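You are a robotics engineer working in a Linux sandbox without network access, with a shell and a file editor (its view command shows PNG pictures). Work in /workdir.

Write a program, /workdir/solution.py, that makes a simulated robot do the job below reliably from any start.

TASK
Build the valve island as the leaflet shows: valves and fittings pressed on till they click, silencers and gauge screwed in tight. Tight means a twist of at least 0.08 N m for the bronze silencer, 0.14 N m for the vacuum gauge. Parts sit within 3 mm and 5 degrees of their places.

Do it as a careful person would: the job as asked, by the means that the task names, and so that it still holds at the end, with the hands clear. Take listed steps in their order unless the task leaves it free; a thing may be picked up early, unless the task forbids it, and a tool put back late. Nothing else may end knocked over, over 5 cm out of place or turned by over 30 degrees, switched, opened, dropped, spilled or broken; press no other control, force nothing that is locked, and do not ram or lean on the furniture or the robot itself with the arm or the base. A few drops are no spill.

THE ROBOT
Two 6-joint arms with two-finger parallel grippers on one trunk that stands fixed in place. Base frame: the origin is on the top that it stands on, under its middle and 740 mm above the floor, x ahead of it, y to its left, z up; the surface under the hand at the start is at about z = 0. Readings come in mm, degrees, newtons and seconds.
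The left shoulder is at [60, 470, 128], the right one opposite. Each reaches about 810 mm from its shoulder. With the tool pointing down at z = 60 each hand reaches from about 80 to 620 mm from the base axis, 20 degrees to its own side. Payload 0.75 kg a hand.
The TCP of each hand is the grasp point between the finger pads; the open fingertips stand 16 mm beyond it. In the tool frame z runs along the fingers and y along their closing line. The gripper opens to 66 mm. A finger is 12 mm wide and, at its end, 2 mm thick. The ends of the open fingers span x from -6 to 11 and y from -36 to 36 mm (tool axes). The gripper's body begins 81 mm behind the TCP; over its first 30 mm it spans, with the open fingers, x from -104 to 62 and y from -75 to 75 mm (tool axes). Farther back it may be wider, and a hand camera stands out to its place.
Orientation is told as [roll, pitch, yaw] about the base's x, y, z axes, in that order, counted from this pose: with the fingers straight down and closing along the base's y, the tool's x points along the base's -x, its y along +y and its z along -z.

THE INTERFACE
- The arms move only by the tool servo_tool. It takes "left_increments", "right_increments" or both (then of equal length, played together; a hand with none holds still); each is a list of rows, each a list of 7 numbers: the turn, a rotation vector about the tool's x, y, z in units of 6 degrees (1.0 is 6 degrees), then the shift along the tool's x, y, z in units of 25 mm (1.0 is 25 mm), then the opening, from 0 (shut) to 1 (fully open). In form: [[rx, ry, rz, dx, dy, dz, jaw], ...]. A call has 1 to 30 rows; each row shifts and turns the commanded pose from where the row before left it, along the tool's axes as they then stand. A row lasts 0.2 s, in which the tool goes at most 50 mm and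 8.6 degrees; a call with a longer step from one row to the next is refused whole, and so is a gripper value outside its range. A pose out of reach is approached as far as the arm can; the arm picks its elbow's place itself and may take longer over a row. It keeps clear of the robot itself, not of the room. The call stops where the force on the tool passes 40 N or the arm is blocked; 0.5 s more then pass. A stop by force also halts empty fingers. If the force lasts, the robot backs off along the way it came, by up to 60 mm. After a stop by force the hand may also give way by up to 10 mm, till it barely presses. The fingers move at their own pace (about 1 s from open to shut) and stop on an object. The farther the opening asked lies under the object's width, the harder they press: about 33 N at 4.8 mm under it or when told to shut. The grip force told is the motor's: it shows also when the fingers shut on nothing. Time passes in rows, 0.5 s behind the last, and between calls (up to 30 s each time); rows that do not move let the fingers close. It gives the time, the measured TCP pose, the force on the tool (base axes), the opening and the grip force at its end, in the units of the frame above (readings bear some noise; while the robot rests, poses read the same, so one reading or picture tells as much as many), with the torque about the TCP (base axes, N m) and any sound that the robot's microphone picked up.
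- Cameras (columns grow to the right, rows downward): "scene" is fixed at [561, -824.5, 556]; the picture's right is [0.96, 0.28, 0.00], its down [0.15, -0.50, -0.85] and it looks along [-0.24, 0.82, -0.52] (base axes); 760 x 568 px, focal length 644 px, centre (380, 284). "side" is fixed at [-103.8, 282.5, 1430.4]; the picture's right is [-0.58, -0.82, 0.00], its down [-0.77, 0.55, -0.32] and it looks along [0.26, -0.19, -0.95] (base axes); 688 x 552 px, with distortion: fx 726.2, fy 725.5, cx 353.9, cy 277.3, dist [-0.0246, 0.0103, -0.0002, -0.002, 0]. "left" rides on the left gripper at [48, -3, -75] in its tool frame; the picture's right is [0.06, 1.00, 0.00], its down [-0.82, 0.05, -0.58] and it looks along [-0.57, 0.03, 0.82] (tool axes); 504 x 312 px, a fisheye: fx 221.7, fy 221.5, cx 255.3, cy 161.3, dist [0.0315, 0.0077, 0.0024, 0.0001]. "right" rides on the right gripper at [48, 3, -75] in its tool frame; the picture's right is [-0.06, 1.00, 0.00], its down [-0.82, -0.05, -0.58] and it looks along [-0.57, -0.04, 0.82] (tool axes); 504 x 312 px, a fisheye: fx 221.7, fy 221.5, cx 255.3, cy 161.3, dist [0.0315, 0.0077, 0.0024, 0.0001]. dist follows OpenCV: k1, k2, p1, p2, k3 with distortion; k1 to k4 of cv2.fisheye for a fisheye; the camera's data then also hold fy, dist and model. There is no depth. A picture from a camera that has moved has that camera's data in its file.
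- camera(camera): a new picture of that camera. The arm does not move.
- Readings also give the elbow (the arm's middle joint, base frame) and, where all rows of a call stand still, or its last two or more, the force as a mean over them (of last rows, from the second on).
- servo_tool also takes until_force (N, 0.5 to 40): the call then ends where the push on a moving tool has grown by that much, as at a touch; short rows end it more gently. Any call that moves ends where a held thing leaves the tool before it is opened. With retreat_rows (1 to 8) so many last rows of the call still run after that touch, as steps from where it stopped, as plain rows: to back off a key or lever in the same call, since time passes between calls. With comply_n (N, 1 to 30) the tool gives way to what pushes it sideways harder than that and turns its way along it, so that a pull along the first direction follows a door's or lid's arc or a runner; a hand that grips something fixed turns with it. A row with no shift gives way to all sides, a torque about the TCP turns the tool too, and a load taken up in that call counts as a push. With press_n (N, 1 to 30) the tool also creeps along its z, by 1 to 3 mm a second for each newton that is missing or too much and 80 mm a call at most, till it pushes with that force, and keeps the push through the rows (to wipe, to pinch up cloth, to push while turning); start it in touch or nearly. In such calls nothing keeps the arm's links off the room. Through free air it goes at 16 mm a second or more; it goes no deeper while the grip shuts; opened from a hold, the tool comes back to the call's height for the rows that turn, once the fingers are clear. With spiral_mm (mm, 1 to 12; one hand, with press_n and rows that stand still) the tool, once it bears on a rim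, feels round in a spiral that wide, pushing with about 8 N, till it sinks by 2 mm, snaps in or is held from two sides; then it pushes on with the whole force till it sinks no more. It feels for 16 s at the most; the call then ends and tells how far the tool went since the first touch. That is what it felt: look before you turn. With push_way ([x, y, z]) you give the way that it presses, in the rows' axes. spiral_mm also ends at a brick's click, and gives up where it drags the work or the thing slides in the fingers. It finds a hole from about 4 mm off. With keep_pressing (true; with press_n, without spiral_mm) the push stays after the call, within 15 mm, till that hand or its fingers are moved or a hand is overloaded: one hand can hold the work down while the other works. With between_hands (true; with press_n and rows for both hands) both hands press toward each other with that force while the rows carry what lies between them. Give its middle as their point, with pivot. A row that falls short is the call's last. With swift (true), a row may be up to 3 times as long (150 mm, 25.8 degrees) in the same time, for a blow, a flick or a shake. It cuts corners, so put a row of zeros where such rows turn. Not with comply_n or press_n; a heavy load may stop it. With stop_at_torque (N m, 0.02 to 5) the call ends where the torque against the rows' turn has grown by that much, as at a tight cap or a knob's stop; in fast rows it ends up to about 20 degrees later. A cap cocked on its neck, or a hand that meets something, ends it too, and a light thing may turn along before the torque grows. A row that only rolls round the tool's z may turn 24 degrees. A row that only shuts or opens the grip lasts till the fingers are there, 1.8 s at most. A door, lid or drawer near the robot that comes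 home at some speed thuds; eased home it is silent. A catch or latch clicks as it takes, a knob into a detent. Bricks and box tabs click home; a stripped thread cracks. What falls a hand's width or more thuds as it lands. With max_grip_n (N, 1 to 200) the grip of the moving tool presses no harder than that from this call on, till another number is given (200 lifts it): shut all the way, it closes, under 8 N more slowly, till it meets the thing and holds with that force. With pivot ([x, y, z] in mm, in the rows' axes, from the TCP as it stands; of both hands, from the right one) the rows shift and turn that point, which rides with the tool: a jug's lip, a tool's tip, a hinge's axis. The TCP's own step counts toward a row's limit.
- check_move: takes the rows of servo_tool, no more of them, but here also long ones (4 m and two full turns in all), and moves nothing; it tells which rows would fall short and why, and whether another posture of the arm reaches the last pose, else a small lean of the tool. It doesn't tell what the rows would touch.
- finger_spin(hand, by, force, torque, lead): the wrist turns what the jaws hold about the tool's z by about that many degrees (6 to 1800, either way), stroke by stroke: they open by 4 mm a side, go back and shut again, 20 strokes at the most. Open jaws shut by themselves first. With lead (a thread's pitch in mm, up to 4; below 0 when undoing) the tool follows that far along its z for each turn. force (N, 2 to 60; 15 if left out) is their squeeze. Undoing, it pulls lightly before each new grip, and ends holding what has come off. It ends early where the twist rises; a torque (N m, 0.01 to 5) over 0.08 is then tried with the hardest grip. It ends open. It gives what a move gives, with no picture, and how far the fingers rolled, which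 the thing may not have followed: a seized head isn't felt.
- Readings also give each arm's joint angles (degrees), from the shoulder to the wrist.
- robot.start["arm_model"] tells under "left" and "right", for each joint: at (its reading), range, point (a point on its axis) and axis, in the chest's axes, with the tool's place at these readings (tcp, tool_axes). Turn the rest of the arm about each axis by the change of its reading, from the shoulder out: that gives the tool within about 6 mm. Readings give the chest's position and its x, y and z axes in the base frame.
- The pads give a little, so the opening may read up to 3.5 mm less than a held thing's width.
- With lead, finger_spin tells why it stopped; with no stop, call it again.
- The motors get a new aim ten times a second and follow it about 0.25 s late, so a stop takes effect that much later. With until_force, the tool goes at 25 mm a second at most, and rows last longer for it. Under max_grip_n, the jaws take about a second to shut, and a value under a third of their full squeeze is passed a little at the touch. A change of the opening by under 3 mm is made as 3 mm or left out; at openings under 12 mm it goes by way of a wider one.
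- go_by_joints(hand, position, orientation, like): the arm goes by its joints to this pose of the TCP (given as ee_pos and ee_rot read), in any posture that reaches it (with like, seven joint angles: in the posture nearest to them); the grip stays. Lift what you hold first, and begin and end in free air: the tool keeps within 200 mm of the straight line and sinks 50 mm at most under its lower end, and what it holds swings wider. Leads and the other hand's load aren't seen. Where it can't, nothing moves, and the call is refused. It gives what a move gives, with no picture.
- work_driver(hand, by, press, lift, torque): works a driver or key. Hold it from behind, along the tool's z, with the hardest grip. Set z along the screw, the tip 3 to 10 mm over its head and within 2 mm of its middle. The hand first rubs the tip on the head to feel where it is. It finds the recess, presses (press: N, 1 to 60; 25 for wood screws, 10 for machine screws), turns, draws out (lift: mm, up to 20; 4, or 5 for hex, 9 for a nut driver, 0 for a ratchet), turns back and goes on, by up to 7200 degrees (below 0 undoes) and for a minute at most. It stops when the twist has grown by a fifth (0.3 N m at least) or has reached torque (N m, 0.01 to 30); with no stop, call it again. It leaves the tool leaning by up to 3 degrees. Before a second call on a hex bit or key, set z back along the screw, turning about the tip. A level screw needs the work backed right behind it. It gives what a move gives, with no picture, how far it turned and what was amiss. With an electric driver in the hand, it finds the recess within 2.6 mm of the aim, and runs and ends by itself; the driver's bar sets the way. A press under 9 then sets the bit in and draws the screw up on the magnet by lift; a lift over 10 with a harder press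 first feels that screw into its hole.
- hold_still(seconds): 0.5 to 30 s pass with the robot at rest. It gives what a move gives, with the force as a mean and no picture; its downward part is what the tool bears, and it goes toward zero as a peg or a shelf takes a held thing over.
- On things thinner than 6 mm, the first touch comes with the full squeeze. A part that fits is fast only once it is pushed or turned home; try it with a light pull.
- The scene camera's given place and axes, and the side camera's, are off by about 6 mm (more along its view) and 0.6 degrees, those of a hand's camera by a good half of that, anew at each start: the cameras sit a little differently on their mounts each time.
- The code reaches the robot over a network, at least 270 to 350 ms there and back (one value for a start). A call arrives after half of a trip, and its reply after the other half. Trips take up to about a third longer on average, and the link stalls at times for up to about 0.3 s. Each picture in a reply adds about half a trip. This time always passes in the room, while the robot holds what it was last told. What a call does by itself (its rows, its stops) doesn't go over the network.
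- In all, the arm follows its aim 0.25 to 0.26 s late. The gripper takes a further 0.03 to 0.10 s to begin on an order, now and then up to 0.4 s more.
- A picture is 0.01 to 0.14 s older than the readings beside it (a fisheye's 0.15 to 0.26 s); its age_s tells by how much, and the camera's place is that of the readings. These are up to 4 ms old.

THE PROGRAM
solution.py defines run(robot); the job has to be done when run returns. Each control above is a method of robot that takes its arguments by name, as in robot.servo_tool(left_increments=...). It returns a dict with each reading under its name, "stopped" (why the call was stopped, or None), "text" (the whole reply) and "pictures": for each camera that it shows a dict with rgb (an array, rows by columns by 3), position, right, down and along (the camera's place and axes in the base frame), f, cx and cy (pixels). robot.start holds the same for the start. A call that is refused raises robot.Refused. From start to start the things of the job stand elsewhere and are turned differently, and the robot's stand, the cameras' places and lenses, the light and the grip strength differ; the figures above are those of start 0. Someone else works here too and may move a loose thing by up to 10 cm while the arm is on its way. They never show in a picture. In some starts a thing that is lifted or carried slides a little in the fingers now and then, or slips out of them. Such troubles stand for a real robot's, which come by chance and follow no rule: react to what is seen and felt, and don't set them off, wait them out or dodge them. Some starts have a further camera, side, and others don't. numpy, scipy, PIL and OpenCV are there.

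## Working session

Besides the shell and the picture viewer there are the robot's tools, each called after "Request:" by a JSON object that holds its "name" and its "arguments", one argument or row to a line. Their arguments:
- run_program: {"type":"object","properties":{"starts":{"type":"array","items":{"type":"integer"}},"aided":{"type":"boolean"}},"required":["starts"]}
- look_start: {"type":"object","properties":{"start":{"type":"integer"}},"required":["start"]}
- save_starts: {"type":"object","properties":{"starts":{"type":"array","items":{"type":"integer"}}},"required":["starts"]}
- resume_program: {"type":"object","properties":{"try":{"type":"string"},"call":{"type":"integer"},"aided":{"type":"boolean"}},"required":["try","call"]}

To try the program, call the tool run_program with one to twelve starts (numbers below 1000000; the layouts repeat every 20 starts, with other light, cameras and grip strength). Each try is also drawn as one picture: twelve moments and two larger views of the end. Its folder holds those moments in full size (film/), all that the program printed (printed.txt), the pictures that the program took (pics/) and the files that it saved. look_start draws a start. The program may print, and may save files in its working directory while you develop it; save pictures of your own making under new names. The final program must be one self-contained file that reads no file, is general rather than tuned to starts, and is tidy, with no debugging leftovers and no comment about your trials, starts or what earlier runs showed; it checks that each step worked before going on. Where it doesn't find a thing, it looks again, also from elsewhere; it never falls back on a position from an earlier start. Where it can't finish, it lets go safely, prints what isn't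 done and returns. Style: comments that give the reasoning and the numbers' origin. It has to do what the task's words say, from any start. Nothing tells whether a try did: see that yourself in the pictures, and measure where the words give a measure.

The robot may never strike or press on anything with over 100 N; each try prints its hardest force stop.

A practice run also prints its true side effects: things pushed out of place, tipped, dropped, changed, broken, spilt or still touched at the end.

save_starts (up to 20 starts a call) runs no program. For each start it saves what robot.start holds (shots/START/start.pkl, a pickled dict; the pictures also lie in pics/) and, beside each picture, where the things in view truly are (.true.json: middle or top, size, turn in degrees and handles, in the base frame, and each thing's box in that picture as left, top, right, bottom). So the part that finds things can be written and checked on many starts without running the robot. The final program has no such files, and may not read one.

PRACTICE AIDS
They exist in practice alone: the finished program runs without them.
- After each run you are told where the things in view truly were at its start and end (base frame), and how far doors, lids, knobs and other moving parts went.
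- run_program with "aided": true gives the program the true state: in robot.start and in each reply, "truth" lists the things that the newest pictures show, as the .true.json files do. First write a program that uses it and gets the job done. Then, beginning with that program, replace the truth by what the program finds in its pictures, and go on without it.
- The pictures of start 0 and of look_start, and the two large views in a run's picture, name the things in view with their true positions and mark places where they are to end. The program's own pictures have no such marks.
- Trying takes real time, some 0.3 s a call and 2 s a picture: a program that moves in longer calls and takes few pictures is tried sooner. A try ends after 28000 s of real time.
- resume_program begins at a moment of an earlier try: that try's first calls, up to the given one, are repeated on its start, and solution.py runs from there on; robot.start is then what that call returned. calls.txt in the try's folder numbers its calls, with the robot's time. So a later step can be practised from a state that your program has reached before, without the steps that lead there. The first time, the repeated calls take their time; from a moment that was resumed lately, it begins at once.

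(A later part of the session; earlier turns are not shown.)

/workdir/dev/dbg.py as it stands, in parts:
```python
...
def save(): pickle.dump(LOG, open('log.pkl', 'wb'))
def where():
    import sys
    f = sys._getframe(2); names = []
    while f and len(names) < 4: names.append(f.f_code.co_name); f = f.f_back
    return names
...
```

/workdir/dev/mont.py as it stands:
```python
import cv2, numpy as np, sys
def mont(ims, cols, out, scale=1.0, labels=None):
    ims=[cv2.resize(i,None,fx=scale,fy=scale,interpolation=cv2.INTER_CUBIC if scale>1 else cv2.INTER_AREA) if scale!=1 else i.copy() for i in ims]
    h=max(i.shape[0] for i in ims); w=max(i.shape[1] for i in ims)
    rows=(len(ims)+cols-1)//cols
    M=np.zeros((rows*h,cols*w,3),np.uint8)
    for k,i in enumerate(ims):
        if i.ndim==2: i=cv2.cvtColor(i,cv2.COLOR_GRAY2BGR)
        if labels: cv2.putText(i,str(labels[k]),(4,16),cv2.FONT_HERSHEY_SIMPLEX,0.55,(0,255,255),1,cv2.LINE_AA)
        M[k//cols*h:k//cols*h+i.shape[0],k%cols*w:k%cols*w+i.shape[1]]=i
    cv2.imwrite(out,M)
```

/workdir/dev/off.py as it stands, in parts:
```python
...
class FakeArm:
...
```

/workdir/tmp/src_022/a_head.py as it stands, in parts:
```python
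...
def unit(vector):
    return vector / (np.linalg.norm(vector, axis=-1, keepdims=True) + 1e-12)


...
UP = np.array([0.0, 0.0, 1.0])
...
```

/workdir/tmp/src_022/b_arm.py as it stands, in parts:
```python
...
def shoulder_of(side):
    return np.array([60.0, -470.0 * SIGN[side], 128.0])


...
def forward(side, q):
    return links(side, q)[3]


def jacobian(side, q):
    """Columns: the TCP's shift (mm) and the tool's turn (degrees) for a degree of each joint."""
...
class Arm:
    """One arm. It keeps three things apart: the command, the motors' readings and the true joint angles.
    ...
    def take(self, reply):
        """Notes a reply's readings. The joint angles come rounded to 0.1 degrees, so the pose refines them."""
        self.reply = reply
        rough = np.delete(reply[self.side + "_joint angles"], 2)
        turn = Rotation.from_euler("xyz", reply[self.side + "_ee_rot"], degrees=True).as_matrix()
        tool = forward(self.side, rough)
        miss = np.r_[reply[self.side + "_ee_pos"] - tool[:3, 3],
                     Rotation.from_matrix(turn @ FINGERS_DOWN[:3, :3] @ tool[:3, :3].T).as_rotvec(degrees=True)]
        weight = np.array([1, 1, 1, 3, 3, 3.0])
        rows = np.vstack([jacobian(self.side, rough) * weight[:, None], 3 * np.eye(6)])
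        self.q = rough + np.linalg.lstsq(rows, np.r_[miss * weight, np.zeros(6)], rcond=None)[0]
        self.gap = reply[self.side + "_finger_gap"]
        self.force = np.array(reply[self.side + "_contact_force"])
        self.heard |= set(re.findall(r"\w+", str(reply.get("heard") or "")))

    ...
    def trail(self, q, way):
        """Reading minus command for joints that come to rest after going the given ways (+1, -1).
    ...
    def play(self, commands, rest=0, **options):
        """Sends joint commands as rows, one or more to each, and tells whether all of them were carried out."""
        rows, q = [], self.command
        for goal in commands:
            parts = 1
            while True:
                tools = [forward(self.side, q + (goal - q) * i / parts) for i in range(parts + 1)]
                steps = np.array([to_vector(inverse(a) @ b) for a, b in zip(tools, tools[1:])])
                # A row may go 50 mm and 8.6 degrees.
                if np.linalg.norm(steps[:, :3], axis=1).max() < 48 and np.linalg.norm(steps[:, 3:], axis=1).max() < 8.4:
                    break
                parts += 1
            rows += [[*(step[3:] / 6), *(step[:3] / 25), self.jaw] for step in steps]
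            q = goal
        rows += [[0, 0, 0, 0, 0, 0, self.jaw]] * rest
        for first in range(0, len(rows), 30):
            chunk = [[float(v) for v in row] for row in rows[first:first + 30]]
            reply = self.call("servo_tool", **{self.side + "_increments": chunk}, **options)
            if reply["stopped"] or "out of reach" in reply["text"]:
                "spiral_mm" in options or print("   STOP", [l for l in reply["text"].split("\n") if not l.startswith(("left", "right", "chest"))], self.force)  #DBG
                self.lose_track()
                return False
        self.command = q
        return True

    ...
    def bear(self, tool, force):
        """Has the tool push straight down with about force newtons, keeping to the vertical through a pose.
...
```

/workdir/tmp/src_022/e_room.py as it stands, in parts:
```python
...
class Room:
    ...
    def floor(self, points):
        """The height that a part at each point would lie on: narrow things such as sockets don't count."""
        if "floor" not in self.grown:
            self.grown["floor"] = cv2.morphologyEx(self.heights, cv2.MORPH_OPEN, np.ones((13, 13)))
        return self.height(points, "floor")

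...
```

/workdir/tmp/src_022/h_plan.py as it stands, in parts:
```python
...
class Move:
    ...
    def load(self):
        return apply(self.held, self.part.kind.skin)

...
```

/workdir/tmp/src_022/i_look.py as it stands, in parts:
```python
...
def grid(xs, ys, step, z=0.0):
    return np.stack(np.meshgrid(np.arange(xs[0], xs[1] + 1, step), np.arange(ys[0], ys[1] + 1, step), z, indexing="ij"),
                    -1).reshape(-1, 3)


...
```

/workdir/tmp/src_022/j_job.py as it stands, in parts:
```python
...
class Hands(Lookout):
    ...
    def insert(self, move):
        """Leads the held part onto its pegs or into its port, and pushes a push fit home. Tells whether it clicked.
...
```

```bash
cd /workdir && for s in 52 59; do grep -n -B22 -A22 "no click" runs/022_start$s/printed.txt | cut -c1-150; echo; done
```

```text
177-    lower [-0.47 -0.44 17.14] [1.  0.9 1.9] snap
178-    lower [-0.56 -0.58 12.62] [-0.7  0.4  1.8] snap
179-    lower [-0.31  0.03  8.34] [-0.6 -0.8  1.6] snap
180-    lower [0.28 0.05 5.41] [-0.6  0.3  1.2] snap
181-    lower [0.74 0.38 0.28] [0.6 0.5 1.9] snap
182-    shut 55.4 56.0 [ 0.27  0.22 -0.39]
183-    in hand 0.96 [-0.61 -0.    0.93] tilt 1.9 55.4
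184-    in hand 0.93 [0.18 0.05 0.07] tilt 0.4 55.4
185-    block 0.72 [ 0.07 -0.01  0.18  0.03 -0.04 -0.01]
186-      funnel [1.85 1.19 2.01] [-0.42 -0.42 -0.39]
187-      funnel [-0.86 -0.94 -2.69] [-0.1  -0.51  0.22]
188-    lower [ 0.98 -0.82  9.31] [-4.4 -2.9  2.8]
189-    lower [0.99 0.47 8.79] [-1.4 -4.   8.2]
190-    push 10 [ 0.72 -0.01  7.71] [3.9 2.7 5.3] set()
191-    push 15 [ 0.61 -0.75  6.86] [6.4 7.9 5.9] set()
192-    push 19 [ 0.91 -0.59  5.61] [ 7.7  6.7 12.6] set()
193-    push 22 [ 0.83 -0.62  5.13] [ 7.5  9.9 14.9] set()
194-    push 25 [ 0.77 -0.73  4.71] [ 7.4  8.9 17.1] set()
195-    push 28 [ 0.74 -0.87  4.43] [ 8.   8.5 19.4] set()
196-    push 31 [ 0.82 -0.76  4.05] [ 9.1  8.9 20.8] set()
197-    push 34 [ 0.86 -0.8   3.8 ] [10.5  9.6 24.5] set()
198-    in hand 0.95 [-0.22 -0.04  0.44] tilt 0.2 55.4
199:    no click [ 0.33  0.75  3.51 -0.05  0.31 -0.89]
200-    block 0.8 [-0.28 -0.27 -0.07 -0.01 -0.   -0.09]
201-    on seat solenoid valve 1 1.0 [-0.1   0.82  4.52 -1.97  0.47 -0.41]
202-    TRUE glance [411.0, -32.0, 71.0] tilt 3
203-  [call 445 pic 121]
204-PRESS solenoid valve 1 right cost 1.6 lean 10 t 866.7
205-      funnel [ 0.27 -0.06 -0.33] [-0.44  0.02  0.13]
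206-    lower [1.11 0.92 3.97] [1.1 2.5 5.5]
207-    lower [1.35 0.5  3.79] [3.6 4.2 7.6]
208-    push 10 [ 0.36 -3.1   1.33] [-2.6 -4.7  5.5] set()
209-    push 15 [ 2.11 -3.2   0.05] [ 4.2  2.5 13.7] set()
210-    push 19 [ 1.3  -1.95 -0.37] [ 3.7  3.1 21.5] set()
211-    push 22 [ 0.68 -1.66 -0.42] [ 3.3  3.2 23.6] set()
212-    push 25 [ 0.43 -2.28 -0.71] [ 4.   2.1 22.1] set()
213-    push 28 [ 0.07 -1.44 -0.86] [ 5.5  6.  31.8] set()
214-  [call 465 pic 121]
215-    block 0.72 [-0.32  0.09  0.24  0.01  0.01  0.06]
216-    on seat solenoid valve 2 1.03 [-0.55  0.18  4.85 -5.32  6.3   0.21]
217-    TRUE inspect [413.0, -34.0, 70.0] tilt 9
218-Trouble: a solenoid valve is not on its seat.
219-    follow block 0.68 [-0.03 -0.29 -0.35  0.36 -0.06  0.07]
220-  [call 491 pic 132]
221-    examine solenoid valve 0.89 [413.65 -35.65  69.38] 2.3

125-    lower [0.36 0.19 9.37] [ 0.5 -0.2  1.5]
126-    lower [-0.41 -0.22  4.69] [ 0.  -0.1  0.8]
127-    lower [-0.59 -0.63 -0.07] [ 0.3 -0.3  0.9]
128-    shut 55.4 56.0 [-0.98 -0.44 -0.21]
129-    in hand 0.94 [ 0.1  -0.55 -0.66] tilt 0.9 55.4
130-    in hand 0.95 [-0.47  0.77  0.81] tilt 1.3 55.4
131-      block wide 0.53 0.57 [ 0.35  0.52  0.19 -0.   -0.07  0.48]
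132-    block 0.53 [ 0.23  0.07  0.2  -0.03 -0.06  0.04]
133-      funnel [-0.15 -1.11 -1.07] [-0.43  1.05 -0.28]
134-      funnel [ 0.34 -0.22  0.74] [ 0.17  0.67 -0.  ]
135-    lower [ 0.86 -0.64 10.67] [ 0.7  2.1 -0.1]
136-    lower [0.68 0.12 9.69] [-0.3 -1.   1.8]
137-    lower [0.5  0.66 9.04] [0.5 0.6 3.5]
138-    push 10 [0.15 0.66 8.66] [2.7 6.5 5. ] set()
139-    push 15 [0.17 0.42 8.55] [ 7.   9.3 13.6] set()
140-    push 19 [0.1  0.36 8.35] [ 4.6 10.6 15.3] set()
141-    push 22 [0.11 0.3  8.26] [ 5.7 11.6 18. ] set()
142-    push 25 [0.15 0.07 8.08] [ 4.2  9.2 20.9] set()
143-    push 28 [ 0.6  -0.62  4.06] [ 9.2 14.6 22.9] set()
144-    push 31 [ 0.61 -0.88  3.66] [ 9.5 13.  25.4] set()
145-    push 34 [ 0.57 -1.29  2.84] [ 6.5 10.  26.7] set()
146-    in hand 0.62 [ 0.7  -0.05 -2.24] tilt 9.5 55.4
147:    no click [-0.51  0.49  3.06 -0.56  9.38 -1.04]
148-    block 0.63 [ 0.44 -0.21 -0.06 -0.01 -0.03  0.  ]
149-    on seat solenoid valve 1 0.52 [ 1.72  0.84  3.09  0.65 -1.04 -0.35]
150-    TRUE glance [375.0, 108.0, 68.0] tilt 8
151-  [call 359 pic 107]
152-    block 0.72 [-0.14 -0.17  0.03  0.06 -0.04  0.06]
153-    on seat solenoid valve 2 0.92 [-0.58  0.63  2.48 -0.79  8.13 -0.21]
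154-    TRUE inspect [375.0, 108.0, 68.0] tilt 8
155-Trouble: a solenoid valve is not on its seat.
156-    follow block 0.67 [-0.14 -0.35  0.13 -0.06  0.16 -0.03]
157-  [call 384 pic 118]
158-    examine solenoid valve 0.89 [367.59 109.44  68.75] 0.7
159-MOVE solenoid valve 0 left seat cost 5.1 56.0 66.0 leans [9. 0.] t 734.8
160-    hover 1.03 1.3
161-      funnel [ 0.13 -0.88 -0.89] [-0.42 -0.19 -0.18]
162-    lower [ 0.33 -0.84 38.43] [ 2.2 -5.1  0.8]
163-    lower [ 0.4  -0.64 35.04] [ 1.  -0.1  0.6]
164-    lower [-0.12 -0.12 31.23] [ 0.5 -1.7  1.8]
165-    lower [ 0.11 -0.38 28.97] [ 0.4 -1.5  1.3]
166-    lower [-0.14  0.22 25.39] [ 0.1 -1.4  1.8]
167-    lower [ 0.37 -0.12 21.38] [ 1.1 -0.4  1.6]
168-    lower [ 0.05  0.25 16.46] [ 0.  -1.2  1.2]
169-    lower [ 0.5  -0.05 12.71] [-0.8 -1.2  1.4]
```

```bash
cd /workdir && cat > tmp/q6.py <<'E'
import re,glob,sys,numpy as np
np.set_printoptions(suppress=True, linewidth=200, precision=1)
def nums(s): return np.array([float(x) for x in re.findall(r'-?\d+\.?\d*(?:e-?\d+)?',s)])
for f in sorted(glob.glob('runs/%s_*/printed.txt'%sys.argv[1])):
    L=open(f).read().split('\n')
    for i,l in enumerate(L):
        if l.startswith('PRESS sol'):
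            back=L[:i][::-1]
            t0=next(x for x in back if 'TRUE' in x); seen0=next(x for x in back if 'on seat' in x); mv=next(x for x in back if x.startswith('MOVE'))
            ins=next(x for x in back if x.strip().startswith('push'))
            j=next(k for k in range(i,len(L)) if 'TRUE' in L[k]); P=[x for x in L[i:j] if x.strip().startswith('push')]
            seen=[x for x in L[i:j] if 'on seat' in x][-1]
            a=nums(ins); p=nums(P[-1]); w=l.split(); m=mv.split()
            print(f[14:16],w[3],'ins',m[4][0],m[8],mv.split('leans')[1].split(']')[0].split()[-1],a[1:3],a[4:7],'T',t0.split()[-1],nums(seen0)[5:7],'| press',w[4][0],w[8],p[1:4],p[4:7],'T',L[j].split()[-1],nums(seen)[5:7])
E
python3 tmp/q6.py 022; python3 - <<'E'
import pickle
L=pickle.load(open('/workdir/runs/022_start58/log.pkl','rb'))
c=[e for e in L if e['kind']=='cam' and e['truth']][124]
print([t for t in c['truth'] if 'solenoid' in t['name']])
E
```

```text
52 0 ins r 56.0 50. [ 0.2 -1.4] [ 8.2  9.2 23.2] T 5 [0.3 4.5] | press l 10 [-0.2  0.8 -0.3] [ 4.5 -5.1 27.8] T 0 [ 0.  -0.6]
52 1 ins r 56.0 50. [ 0.9 -0.8] [10.5  9.6 24.5] T 3 [-2.   0.5] | press r 10 [ 0.1 -1.4 -0.9] [ 5.5  6.  31.8] T 9 [-5.3  6.3]
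52 1 ins r 56.0 10. [0.2 0.3] [ 9.  12.1 23.7] T 1 [1.5 0.9] | press r 10 [-0.2 -0.2  1.6] [ 3.1  3.  25.2] T 0 [1.  0.7]
52 2 ins r 56.0 60. [ 0.9 -0.8] [ 7.   6.8 21.4] T 1 [ 0.6 -0.1] | press r 0 [-0.1 -0.2  2.2] [ 4.6  4.8 24.5] T 0 [1.3 0. ]
52 3 ins r 56.0 50. [ 0.2 -0.3] [ 8.5  8.  22.6] T 0 [ 1.3 -1.4] | press r 0 [-0.   0.   0.8] [ 3.1  2.8 24.3] T 0 [0.9 0.6]
53 0 ins r 56.0 50. [-0.1 -0.5] [ 5.7  8.2 21.3] T 1 [0.6 1.4] | press l 10 [-0.1  0.2  0.5] [ 6.4 -7.6 26.9] T 2 [-0.1 -1. ]
53 1 ins r 56.0 40. [ 0.2 -0.8] [ 9.3 10.8 20. ] T 1 [ 0.9 -0.5] | press l 20 [-0.3  0.8 -0.1] [ 6.4 -5.7 24.1] T 4 [ 1.1 -3.9]
53 1 ins r 56.0 40. [-0.3  0.8] [ 6.4 -5.7 24.1] T 4 [ 1.1 -3.9] | press l 20 [-0.2  0.2 -0. ] [  6.3 -11.   30.5] T 1 [ 0.6 -1.3]
53 2 ins r 56.0 50. [-0.2 -1. ] [ 7.   7.5 20.6] T 1 [ 1.4 -0. ] | press r 10 [-0.2 -0.1  1.1] [ 6.1  8.2 27.2] T 0 [ 0.6 -0.1]
53 3 ins r 56.0 50. [-0.5 -0.3] [ 8.8  9.3 20.2] T 0 [ 1.1 -0.6] | press r 0 [-0.   0.2  0.8] [ 4.9  5.2 31.6] T 0 [0.6 2.9]
54 0 ins r 56.0 50. [ 0.6 -1. ] [ 7.7 14.1 22.4] T 1 [0.5 1. ] | press l 0 [-0.3  0.1  0.7] [ 4.2 -6.1 24.4] T 0 [ 0.7 -0.1]
54 1 ins r 56.0 50. [ 0.1 -0.9] [ 8.1 14.9 20.7] T 1 [0.3 0.9] | press l 0 [-0.2  0.2  0.6] [ 2.6 -4.3 26.7] T 0 [0.2 2.5]
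54 2 ins r 56.0 50. [ 0.2 -2.5] [ 6.2  5.8 24.5] T 3 [0.9 1.3] | press l 10 [-0.1  0.4  1.1] [ 6.  -7.8 31. ] T 0 [0.3 0.1]
54 3 ins r 56.0 50. [ 0.5 -0.4] [ 5.9  3.9 21. ] T 0 [ 1.2 -0.9] | press r 0 [-0.1 -0.3  0.3] [ 3.   4.9 25. ] T 0 [ 0.3 -0.4]
55 0 ins r 56.0 40. [-0. -2.] [10.8 13.4 20. ] T 1 [0.2 1. ] | press r 20 [-0.3 -0.3  0.8] [ 5.6  4.9 24.3] T 0 [ 0.2 -0.4]
55 1 ins r 56.0 50. [ 0.3 -0.8] [ 5.2  5.2 21.4] T 1 [ 0.8 -1.1] | press r 10 [-0.1 -0.   0.8] [ 5.7  7.7 27.4] T 0 [1.6 0. ]
55 2 ins r 56.0 50. [ 0.2 -0.8] [ 7.6  6.3 21.8] T 1 [ 0.9 -1.7] | press r 0 [-0.1  0.   1. ] [ 3.6  3.6 25.4] T 0 [0.7 0.8]
55 3 ins r 56.0 50. [ 0.1 -0.8] [ 8.   4.5 23.3] T 1 [ 1.3 -0.7] | press r 0 [-0.1 -0.1  1.1] [ 5.5  6.3 26.6] T 0 [ 0.9 -0.4]
56 0 ins r 56.0 50. [-0.2 -1.4] [ 7.5  8.4 25.1] T 7 [-0.3  0.4] | press l 10 [-0.4  2.  -0. ] [ 3.2 -2.3 24.4] T 0 [ 0.2 -0.1]
56 1 ins r 56.0 40. [ 0.3 -0.9] [10.2 11.1 22.6] T 1 [ 0.6 -0.7] | press r 10 [-0.  -0.3  0.9] [ 5.2  6.8 26.8] T 0 [0.5 0.5]
56 2 ins r 56.0 50. [0.1 0. ] [ 8.4 10.6 20.3] T 2 [-0.3  1.8] | press r 0 [-0.1 -0.3 -0.4] [ 4.6  4.1 27.6] T 0 [-0.3 -0.7]
56 3 ins r 56.0 50. [-1. -0.] [ 9.1  9.4 24. ] T 0 [1.  1.8] | press r 0 [ 0.  -0.1  0.7] [ 2.6  3.4 24.2] T 0 [1.1 1.2]
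57 0 ins r 56.0 50. [ 0.5 -1.8] [ 5.7 11.3 19. ] T 5 [0.1 4. ] | press l 0 [-0.1  0.6 -0.8] [ 3.5 -1.8 27.6] T 0 [ 0.5 -2. ]
57 1 ins r 56.0 40. [ 0.2 -1.2] [ 7.2 10.  21. ] T 0 [1.6 3.2] | press l 0 [-0.1 -0.1 -1.6] [ 1.5 -1.7 25.1] T 0 [ 0.6 -0.4]
57 2 ins r 56.0 50. [ 0.3 -2. ] [ 5.5  8.4 20.2] T 3 [0.3 0.9] | press l 0 [-0.1  0.6  0.4] [ 4.1 -4.6 26. ] T 0 [ 0.3 -1.1]
57 3 ins r 56.0 50. [ 0.4 -3.1] [ 6.3  9.5 24.3] T 7 [-1.2  6.1] | press l 0 [-0.1  1.7 -1.3] [ 3.9 -4.4 28.5] T 0 [-0.  -0.3]
58 0 ins r 56.0 40. [ 0.1 -0.4] [10.1 13.7 23.8] T 1 [ 0.4 -1. ] | press l 10 [0.  0.5 1.9] [ 5.9 -8.3 27.6] T 2 [ 0.2 -1. ]
58 1 ins r 56.0 50. [ 0.7 -2.4] [ 8.   7.7 23.7] T 5 [0.3 1.6] | press r 10 [-0.3 -0.   1.4] [ 4.9  6.9 27.7] T 5 [0.8 2.2]
58 2 ins r 56.0 50. [ 0. -1.] [ 8.9  9.7 20.6] T 1 [ 1.  -0.9] | press r 0 [-0.2 -0.1 -0.1] [ 5.2  6.2 26.8] T 0 [1.4 0.1]
58 3 ins r 56.0 0. [-0.3  0.2] [ 7.7  8.2 19. ] T 2 [1.1 1.1] | press r 0 [-0.1  0.   1. ] [ 5.2  4.9 28.6] T 0 [0.7 0.3]
59 0 ins l 56.0 0. [ 0.3 -0. ] [  7.5 -10.2  22.1] T 1 [-0. -0.] | press l 0 [-0.1 -0.1  1.3] [ 4.2 -3.2 25.5] T 0 [ 1.  -0.6]
59 1 ins r 56.0 50. [ 0.5 -0.3] [ 6.5 12.7 20.7] T 1 [-0.  2.] | press l 0 [-0.3 -0.1 -0.3] [ 4.8 -6.5 25.6] T 0 [ 0.3 -0.2]
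59 2 ins r 56.0 60. [-0.3 -0.3] [10.5 16.  25.8] T 0 [1.5 1.7] | press l 0 [ 0.  -0.1  0.3] [ 2.7 -3.9 29. ] T 0 [0.3 2.5]
59 3 ins r 56.0 50. [ 0.2 -1. ] [ 8.9 11.4 21.7] T 0 [ 1.2 -1.2] | press r 10 [-0.1 -0.1  0.1] [ 5.7  9.1 27.8] T 0 [-0.  0.]
60 0 ins r 56.0 50. [ 0.1 -0.8] [ 9.4 13.7 23. ] T 1 [0.1 1.5] | press l 0 [-0.1  0.   0.9] [ 6.5 -5.7 26.3] T 1 [ 0.1 -1.4]
60 1 ins r 56.0 50. [ 0.2 -0.9] [ 7.8 10.4 19. ] T 0 [1.3 0.7] | press l 0 [-0.1  0.1  0.7] [ 5.  -3.7 25.5] T 0 [0.2 0.2]
60 2 ins r 56.0 50. [ 0.2 -0.7] [ 9.8 10.2 23.6] T 0 [0.8 1. ] | press l 10 [-0.2  0.6  1.4] [ 5.2 -5.9 31.9] T 0 [0.7 0.9]
60 3 ins r 56.0 40. [ 0.2 -1.2] [ 8.8  8.9 22.4] T 0 [ 1.9 -0.8] | press r 20 [-0.1 -0.  -0.1] [ 4.5  7.4 27.8] T 0 [0.4 2.7]
61 0 ins l 56.0 0. [0.3 0.2] [ 6.9 -6.1 16.7] T 1 [0.4 0.1] | press l 0 [-0.1 -0.1  1.3] [ 4.5 -4.4 32.5] T 0 [0.2 0.3]
61 1 ins r 56.0 50. [-0.2 -1.2] [10.  14.5 23.6] T 2 [0.6 0.1] | press l 0 [-0.   0.1  0.6] [ 5.  -4.2 29. ] T 1 [ 0.6 -0.4]
61 2 ins r 56.0 50. [ 0.7 -1.4] [12.5 14.2 27.3] T 1 [0.9 0.8] | press l 10 [-0.1  0.4  0.3] [ 4.6 -6.3 24.4] T 0 [0.1 0. ]
61 3 ins r 56.0 50. [ 0.  -0.7] [ 9.5 12.2 21.2] T 2 [1.5 0.2] | press l 20 [-0.1  0.3  0.9] [ 5.1 -5.8 26.3] T 0 [ 1.1 -0.4]
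[{'name': 'solenoid valve', 'centre': [458.0, -304.0, 19.0], 'size': [22.0, 56.0, 54.0], 'yaw': -120.0, 'tilt': 90, 'foot_top_z': [8.0, 30.0]}, {'name': 'solenoid valve', 'centre': [413.0, 12.0, 66.0], 'size': [22.0, 56.0, 54.0], 'yaw': -89.0, 'tilt': 1, 'foot_top_z': [39.0, 94.0]}, {'name': 'solenoid valve', 'centre': [414.0, -35.0, 67.0], 'size': [22.0, 56.0, 54.0], 'yaw': -89.0, 'tilt': 5, 'foot_top_z': [39.0, 95.0]}, {'name': 'solenoid valve', 'centre': [547.0, -363.0, 11.0], 'size': [22.0, 56.0, 54.0], 'yaw': -156.0, 'tilt': 90, 'foot_top_z': [0.0, 22.0]}]
```

```bash
cd /workdir && cat > tmp/q7.py <<'E'
import sys; sys.path.insert(0,'dev')
from off import *
import matplotlib; matplotlib.use('Agg'); import matplotlib.pyplot as plt
rows=[]
for d in sorted(glob.glob('runs/022_*/log.pkl')):
    L=pickle.load(open(d,'rb')); prev={}
    for e in L:
        if e['kind']!='call' or e['control']!='servo_tool': continue
        h=e['h']; r=e['reply']; tag=e['tag']
        if h in prev and prev[h] is not None and 'newcmd' not in prev[h]: prev[h]['newcmd']=e['command']
        prev[h]=e
    for e in L:
        if e['kind']=='call' and 'newcmd' in e and not e['reply']['stopped']:
            h=e['h']; r=e['reply']; tag=e['tag']
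            kind=0 if 'descend' in tag and 'pick' in tag else 1 if 'bear' in tag and 'insert' in tag else 2 if 'bear' in tag else None
            if kind is None: continue
            a=FakeArm(h,None); a.side=h
            J=jacobian(h,e['q']); 
            tau=-(np.degrees(J[:3]).T@np.array(r[h+'_contact_force'])/1000+J[3:].T@np.array(r[h+'_torque']))
            err=e['newcmd']-e['q']+Arm.trail(a,e['q'],np.zeros(6))
            rows.append(np.r_[kind,int(d[14:16]),h=='left',tau,err,e['q'],r[h+'_contact_force']])
R=np.array(rows); np.save('tmp/bear.npy',R)
fig,ax=plt.subplots(2,3,figsize=(16,9))
for j in range(6):
    a=ax.flat[j]
    for k,c in enumerate('gbr'):
        m=R[:,0]==k; a.plot(R[m,9+j],R[m,3+j],c+'.',ms=2)
    x=np.array([R[:,9+j].min(),R[:,9+j].max()]); a.plot(x,np.radians(x)*[230,230,230,120,120,120][j],'k'); a.set_title('joint %d'%j); a.grid()
plt.tight_layout(); plt.savefig('tmp/bear.png',dpi=80)
E
python3 tmp/q7.py && echo ok
```

```text
Traceback (most recent call last):
  File "/workdir/tmp/q7.py", line 3, in <module>
    import matplotlib; matplotlib.use('Agg'); import matplotlib.pyplot as plt
    ^^^^^^^^^^^^^^^^^
ModuleNotFoundError: No module named 'matplotlib'
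```

```bash
cd /workdir && cat > tmp/plot.py <<'E'
import numpy as np, cv2
def panel(series,title,w=520,h=400,lines=()):
    """series: list of (x,y,bgr)"""
    X=np.concatenate([s[0] for s in series]); Y=np.concatenate([s[1] for s in series])
    x0,x1=np.percentile(X,[0.2,99.8]); y0,y1=np.percentile(Y,[0.2,99.8]); im=np.full((h,w,3),255,np.uint8)
    f=lambda x,y:(int(40+(x-x0)/(x1-x0+1e-9)*(w-50)),int(h-25-(y-y0)/(y1-y0+1e-9)*(h-45)))
    def ticks(a,b):
        s=10**np.floor(np.log10((b-a+1e-9)/4)); s*=min((1,2,5,10),key=lambda k:abs((b-a)/(s*k)-6)); return np.arange(np.ceil(a/s),np.floor(b/s)+1)*s
    for t in ticks(x0,x1): cv2.line(im,f(t,y0),f(t,y1),(120,)*3 if abs(t)<1e-9 else (220,)*3); cv2.putText(im,'%g'%round(t,6),(f(t,y0)[0]-10,h-8),0,0.4,(0,0,0))
    for t in ticks(y0,y1): cv2.line(im,f(x0,t),f(x1,t),(120,)*3 if abs(t)<1e-9 else (220,)*3); cv2.putText(im,'%g'%round(t,6),(2,f(x0,t)[1]+4),0,0.4,(0,0,0))
    for x,y,c in series:
        for a,b in zip(x,y): cv2.circle(im,f(a,b),1,c,-1)
    for k in lines: cv2.line(im,f(x0,k*x0),f(x1,k*x1),(0,0,0))
    cv2.putText(im,title,(50,14),0,0.5,(0,0,0)); return im
def sheet(panels,n,path):
    while len(panels)%n: panels.append(np.full_like(panels[0],255))
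    cv2.imwrite(path,np.vstack([np.hstack(panels[i:i+n]) for i in range(0,len(panels),n)]))
E
sed -i '/matplotlib/d; /^fig,ax/,$d' tmp/q7.py && cat >> tmp/q7.py <<'E'
sys.path.insert(0,'tmp'); from plot import *
sheet([panel([(R[R[:,0]==k,9+j],R[R[:,0]==k,3+j],c) for k,c in enumerate(((0,160,0),(255,0,0),(0,0,255)))],'joint %d torque vs cmd-q+trail'%j,lines=[np.radians([230,230,230,120,120,120][j])]) for j in range(6)],3,'tmp/bear.png')
E
python3 tmp/q7.py && echo ok
```

```text
ok
```

View /workdir/tmp/bear.png

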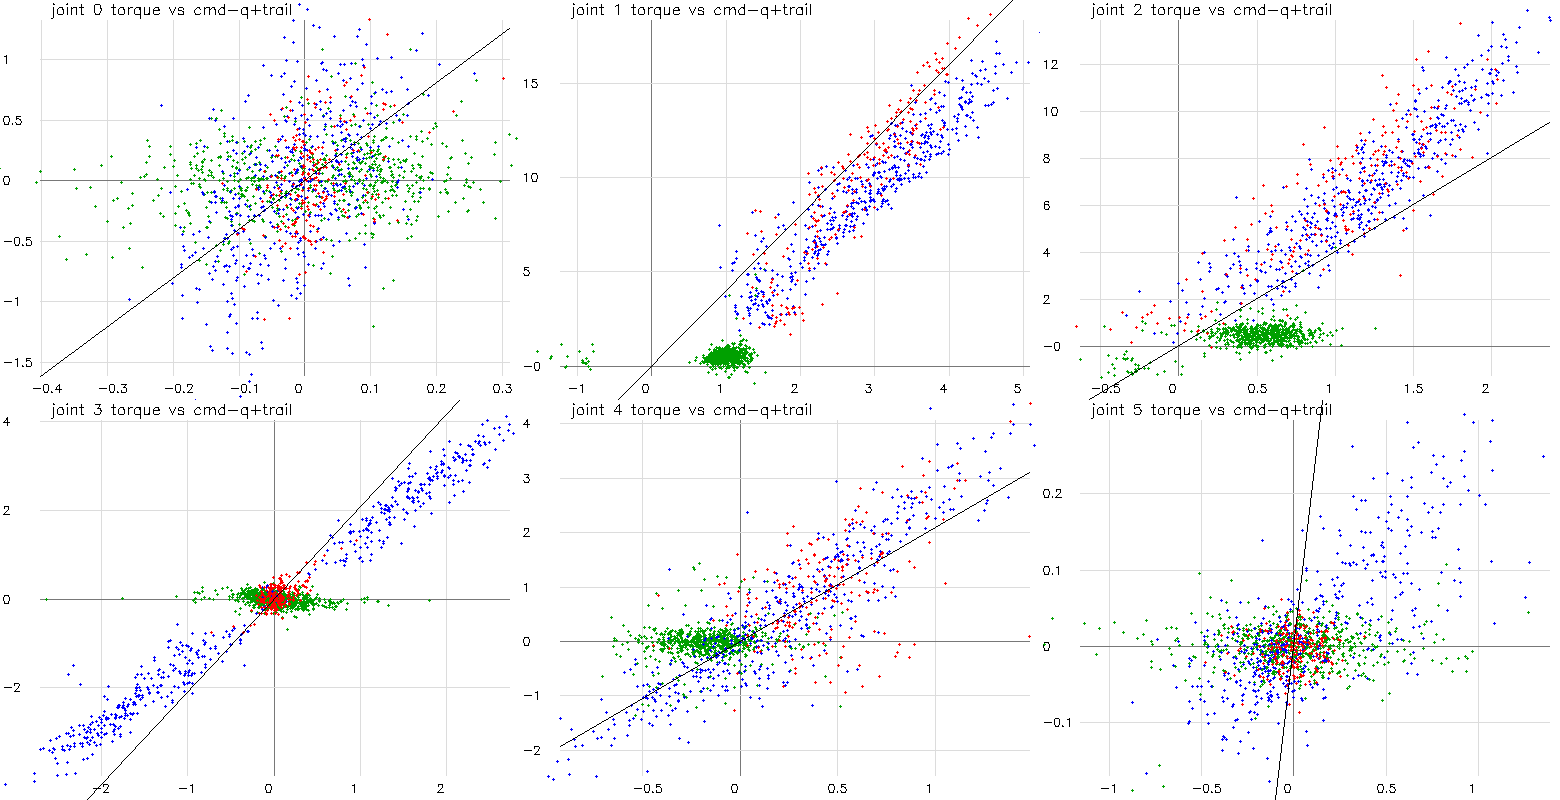

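```bash
cd /workdir && cat > tmp/q8.py <<'E'
import sys; sys.path.insert(0,'dev')
from off import *
R=np.load('tmp/bear.npy'); R=R[R[:,0]>0]
tau,err,q,F=R[:,3:9],R[:,9:15],R[:,15:21],R[:,21:24]
big=F[:,2]>10
for kind in (1,2,0):
    m=big&((R[:,0]==kind)|(kind==0)); print('kind',kind,m.sum())
    P=[]
    for j in range(6):
        A=np.c_[err[m,j],np.ones(m.sum())]; c=np.linalg.lstsq(A,tau[m,j],rcond=None)[0]; P.append(c)
        print('  joint',j,'k %.2f/deg (%.0f/rad) b %.2f res %.2f'%(c[0],np.degrees(c[0]),c[1],(A@c-tau[m,j]).std()))
P=np.array(P)
res=[]
for r,t,e,qq in zip(R,tau,err,q):
    h='left' if r[2] else 'right'; J=jacobian(h,qq); M=np.vstack([np.degrees(J[:3])/1000,J[3:]]).T
    w=-np.linalg.solve(M,t-(P[:,0]*e+P[:,1])); out=unit((forward(h,qq)[:3,3]-shoulder_of(h))*[1,1,0])
    res.append([w[:3]@out,w[:3]@np.cross(UP,out),w[2],r[21:24]@out,r[21:24]@np.cross(UP,out)])
res=np.array(res)
for kind in (1,2):
    m=big&(R[:,0]==kind); print(kind,'resid mean',res[m].mean(0),'std',res[m].std(0))
same=(np.abs(np.diff(q,axis=0)).max(1)<2)&big[1:]&big[:-1]
print('lag-1 corr',[np.corrcoef(res[1:][same,k],res[:-1][same,k])[0,1].round(2) for k in range(3)])
for s in range(52,62):
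    print(s,[res[big&(R[:,1]==s)&(R[:,2]==h),0].mean().round(1) for h in (0,1)], [ (tau[big&(R[:,1]==s),j].sum()/err[big&(R[:,1]==s),j].sum()).round(2) for j in (1,2)])
E
python3 tmp/q8.py
```

```text
kind 1 411
  joint 0 k 3.45/deg (197/rad) b -0.03 res 0.49
  joint 1 k 3.12/deg (179/rad) b 0.49 res 1.14
  joint 2 k 5.38/deg (308/rad) b 0.44 res 1.15
  joint 3 k 1.43/deg (82/rad) b 0.04 res 0.32
  joint 4 k 2.55/deg (146/rad) b 0.04 res 0.49
  joint 5 k 0.19/deg (11/rad) b 0.01 res 0.06
kind 2 182
  joint 0 k 2.68/deg (154/rad) b -0.03 res 0.36
  joint 1 k 4.03/deg (231/rad) b -0.87 res 1.41
  joint 2 k 4.27/deg (245/rad) b 2.20 res 1.49
  joint 3 k 1.11/deg (64/rad) b 0.02 res 0.21
  joint 4 k 1.92/deg (110/rad) b 0.36 res 0.59
  joint 5 k 0.01/deg (0/rad) b -0.01 res 0.03
kind 0 593
  joint 0 k 3.35/deg (192/rad) b -0.03 res 0.45
  joint 1 k 3.20/deg (183/rad) b 0.64 res 1.41
  joint 2 k 5.02/deg (288/rad) b 1.03 res 1.30
  joint 3 k 1.43/deg (82/rad) b 0.03 res 0.30
  joint 4 k 2.48/deg (142/rad) b 0.08 res 0.53
  joint 5 k 0.18/deg (10/rad) b 0.01 res 0.05
1 resid mean [ 0.47 -0.45 -0.77  6.32 -0.42] std [9.55 2.63 2.37 5.04 0.99]
2 resid mean [-2.61  0.04  0.8   4.44  0.07] std [14.12  0.77  5.09  3.02  0.7 ]
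lag-1 corr [np.float64(0.57), np.float64(0.54), np.float64(0.5)]
52 [np.float64(-0.9), np.float64(-7.0)] [np.float64(3.4), np.float64(5.66)]
53 [np.float64(-2.4), np.float64(3.6)] [np.float64(3.49), np.float64(6.13)]
54 [np.float64(2.5), np.float64(-2.6)] [np.float64(3.35), np.float64(5.79)]
55 [np.float64(0.2), np.float64(2.8)] [np.float64(3.38), np.float64(5.95)]
56 [np.float64(3.5), np.float64(-2.9)] [np.float64(3.24), np.float64(5.87)]
57 [np.float64(0.3), np.float64(-8.4)] [np.float64(3.57), np.float64(5.5)]
58 [np.float64(2.6), np.float64(-4.1)] [np.float64(3.41), np.float64(5.85)]
59 [np.float64(5.1), np.float64(-1.5)] [np.float64(3.41), np.float64(5.97)]
60 [np.float64(-3.7), np.float64(-4.5)] [np.float64(3.5), np.float64(5.57)]
61 [np.float64(6.2), np.float64(-0.8)] [np.float64(3.34), np.float64(5.95)]
```

```bash
cd /workdir && cat > tmp/q9.py <<'E'
import sys; sys.path.insert(0,'dev'); sys.path.insert(0,'tmp')
from off import *
from plot import *
rows=[]
for d in sorted(glob.glob('runs/%s_*/log.pkl'%sys.argv[1])):
    L=pickle.load(open(d,'rb')); n=0; held=None
    for e in L:
        if e['kind']=='cam' and e['held']: held=e['held'][0]
        if e['kind']!='call': continue
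        if 'bear' not in e['tag']: n=0; continue
        h=e['h']; T=forward(h,e['q']); out=(T[:3,3]-shoulder_of(h))*[1,1,0]; reach=np.linalg.norm(out); out/=reach; F=np.array(e['reply'][h+'_contact_force'])
        if n==0: T0=T
        kind=2 if 'insert' not in e['tag'] else 0 if 'solenoid' in held else 1
        rows.append([kind,[10,15,19,22,25,28,31,34,37,40][n],F@out,F@np.cross(UP,out),F[2],reach,T[:3,2]@out,(T-T0)[:3,3]@out,bool(e['reply'].get('heard')),int(d[14:16])]); n+=1
R=np.array(rows); np.save('tmp/bear2.npy',R)
for k,name in enumerate(('valve','fitting','press')):
    print(name)
    for f in np.unique(R[:,1]):
        m=(R[:,0]==k)&(R[:,1]==f)
        if m.sum()>3: print('  ',f,m.sum(),'radial, side, z, moved',R[m][:,[2,3,4,7]].mean(0),'std',R[m][:,[2,3,4,7]].std(0),'snaps',R[m,8].sum())
C=((255,0,0),(0,160,0),(0,0,255))
m=R[:,1]>=19
sheet([panel([(R[m&(R[:,0]==k),x],R[m&(R[:,0]==k),2],C[k]) for k in range(3)],'radial vs '+t) for x,t in ((4,'z force'),(5,'reach'),(6,'tool z . out'))],3,'tmp/bear.png')
E
python3 tmp/q9.py 022
```

```text
valve
   10.0 42 radial, side, z, moved [5.72 0.05 5.51 0.  ] std [2.94 1.01 1.32 0.  ] snaps 0.0
   15.0 42 radial, side, z, moved [ 7.23 -0.19 10.11 -0.1 ] std [2.58 0.68 1.69 0.23] snaps 0.0
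   19.0 42 radial, side, z, moved [ 8.34 -0.49 13.73 -0.15] std [3.09 0.83 1.46 0.2 ] snaps 0.0
   22.0 42 radial, side, z, moved [ 8.86 -0.23 16.78 -0.2 ] std [3.11 0.81 1.59 0.26] snaps 0.0
   25.0 42 radial, side, z, moved [ 9.75 -0.42 19.08 -0.34] std [2.53 0.73 1.34 0.39] snaps 6.0
   28.0 36 radial, side, z, moved [11.07 -0.46 21.18 -0.37] std [3.35 0.82 1.25 0.41] snaps 9.0
   31.0 27 radial, side, z, moved [13.14 -0.48 22.47 -0.67] std [2.86 0.83 1.54 0.56] snaps 21.0
   34.0 6 radial, side, z, moved [14.68 -0.92 25.33 -0.74] std [3.19 0.85 1.36 0.63] snaps 3.0
fitting
   10.0 40 radial, side, z, moved [0.12 0.17 8.22 0.  ] std [2.52 1.32 2.28 0.  ] snaps 0.0
   15.0 40 radial, side, z, moved [ 1.06  0.09 12.82 -0.06] std [2.2  1.14 1.95 0.14] snaps 0.0
   19.0 40 radial, side, z, moved [ 1.68 -0.37 16.35 -0.1 ] std [2.52 1.09 1.61 0.21] snaps 0.0
   22.0 40 radial, side, z, moved [ 2.72 -0.57 18.98 -0.15] std [2.61 1.04 1.56 0.24] snaps 1.0
   25.0 39 radial, side, z, moved [ 3.51 -0.77 21.21 -0.23] std [3.42 1.1  1.43 0.32] snaps 17.0
   28.0 22 radial, side, z, moved [ 3.35 -0.21 22.78 -0.14] std [5.03 0.93 1.18 0.44] snaps 15.0
   31.0 7 radial, side, z, moved [ 4.07 -1.14 25.23 -0.02] std [2.29 1.54 1.84 0.31] snaps 6.0
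press
   10.0 42 radial, side, z, moved [-0.88  0.04  7.11  0.  ] std [3.16 0.78 3.19 0.  ] snaps 0.0
   15.0 42 radial, side, z, moved [ 2.21  0.17 13.93 -0.26] std [2.15 0.76 2.54 0.39] snaps 0.0
   19.0 42 radial, side, z, moved [ 4.01 -0.01 18.44 -0.53] std [3.08 0.61 2.16 0.62] snaps 0.0
   22.0 42 radial, side, z, moved [ 4.87  0.06 21.81 -0.68] std [2.5  0.76 2.09 0.75] snaps 0.0
   25.0 36 radial, side, z, moved [ 6.35  0.13 25.34 -0.71] std [2.8  0.7  2.35 0.76] snaps 0.0
   28.0 12 radial, side, z, moved [ 6.82  0.01 29.22 -0.57] std [2.58 0.69 2.76 0.72] snaps 0.0
```

```bash
cd /workdir && cat > tmp/q10.py <<'E'
import sys; sys.path.insert(0,'dev')
from off import *
rows=[]
for d in sorted(glob.glob('runs/%s_*/log.pkl'%sys.argv[1])):
    L=pickle.load(open(d,'rb')); prev={}; n=0; held=None
    for e in L:
        if e['kind']=='call':
            if e['h'] in prev: prev[e['h']]['newcmd']=e['command']
            prev[e['h']]=e
    for e in L:
        if e['kind']=='cam' and e['held']: held=e['held'][0]
        if e['kind']!='call': continue
        if 'bear' not in e['tag']: n=0; continue
        h=e['h']; r=e['reply']; a=FakeArm(h,None); J=jacobian(h,e['q'])
        tau=-(np.degrees(J[:3]).T@np.array(r[h+'_contact_force'])/1000+J[3:].T@np.array(r[h+'_torque']))
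        err=e['newcmd']-e['q']+Arm.trail(a,e['q'],np.zeros(6)); unitT=-np.degrees(J[2])/1000
        s=np.where(np.arange(6)>2,np.sign(unitT),1)
        kind=2 if 'insert' not in e['tag'] else 0 if 'solenoid' in held else 1
        if not r.get('heard'): rows.append(np.r_[kind,n,tau*s,err*s,unitT*s])
        n+=1
R=np.array(rows)
for k,name in enumerate(('valve','fitting','press')):
    print(name); M=np.array([R[(R[:,0]==k)&(R[:,1]==n)].mean(0) for n in range(5)])
    for j in range(1,5):
        c=np.polyfit(M[1:,8+j],M[1:,2+j],1); print('  joint',j,'tau',M[:,2+j],'e',M[:,8+j],'lever %.2f'%M[0,14+j],'k %.0f/rad, dead %.2f deg'%(np.degrees(c[0]),-c[1]/c[0]))
E
python3 tmp/q10.py 022
```

```text
valve
  joint 1 tau [ 3.58  6.33  8.43 10.21 11.41] e [1.39 2.17 2.74 3.2  3.65] lever 0.57 k 200/rad, dead 0.33 deg
  joint 2 tau [3.51 5.58 7.16 8.36 9.3 ] e [0.61 1.01 1.27 1.47 1.67] lever 0.35 k 324/rad, dead 0.01 deg
  joint 3 tau [0.96 1.49 1.86 2.19 2.64] e [0.75 0.97 1.31 1.54 1.81] lever 0.09 k 78/rad, dead -0.10 deg
  joint 4 tau [0.55 0.76 1.07 1.17 1.04] e [0.16 0.23 0.34 0.41 0.41] lever 0.03 k 110/rad, dead -0.18 deg
fitting
  joint 1 tau [ 4.55  7.18  9.14 10.68 11.41] e [1.49 2.18 2.73 3.15 3.46] lever 0.55 k 192/rad, dead 0.02 deg
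  joint 2 tau [2.54 4.18 5.41 6.46 6.76] e [0.36 0.72 0.98 1.13 1.2 ] lever 0.30 k 315/rad, dead -0.03 deg
  joint 3 tau [1.16 1.79 2.26 2.68 2.99] e [0.9  1.22 1.5  1.77 2.06] lever 0.13 k 82/rad, dead -0.05 deg
  joint 4 tau [0.59 0.67 0.76 0.86 0.96] e [0.05 0.19 0.27 0.35 0.33] lever 0.05 k 95/rad, dead -0.21 deg
press
  joint 1 tau [ 3.94  7.67 10.16 12.02 13.88] e [1.7  2.26 2.79 3.22 3.61] lever 0.55 k 261/rad, dead 0.57 deg
  joint 2 tau [2.13 4.86 6.68 7.95 9.34] e [0.16 0.78 1.11 1.34 1.53] lever 0.32 k 336/rad, dead -0.04 deg
  joint 3 tau [0.1  0.16 0.18 0.17 0.18] e [0.05 0.07 0.06 0.07 0.06] lever 0.01 k -83/rad, dead 0.18 deg
  joint 4 tau [0.1  0.52 0.75 0.86 1.05] e [0.17 0.17 0.2  0.26 0.31] lever 0.02 k 198/rad, dead 0.00 deg
```

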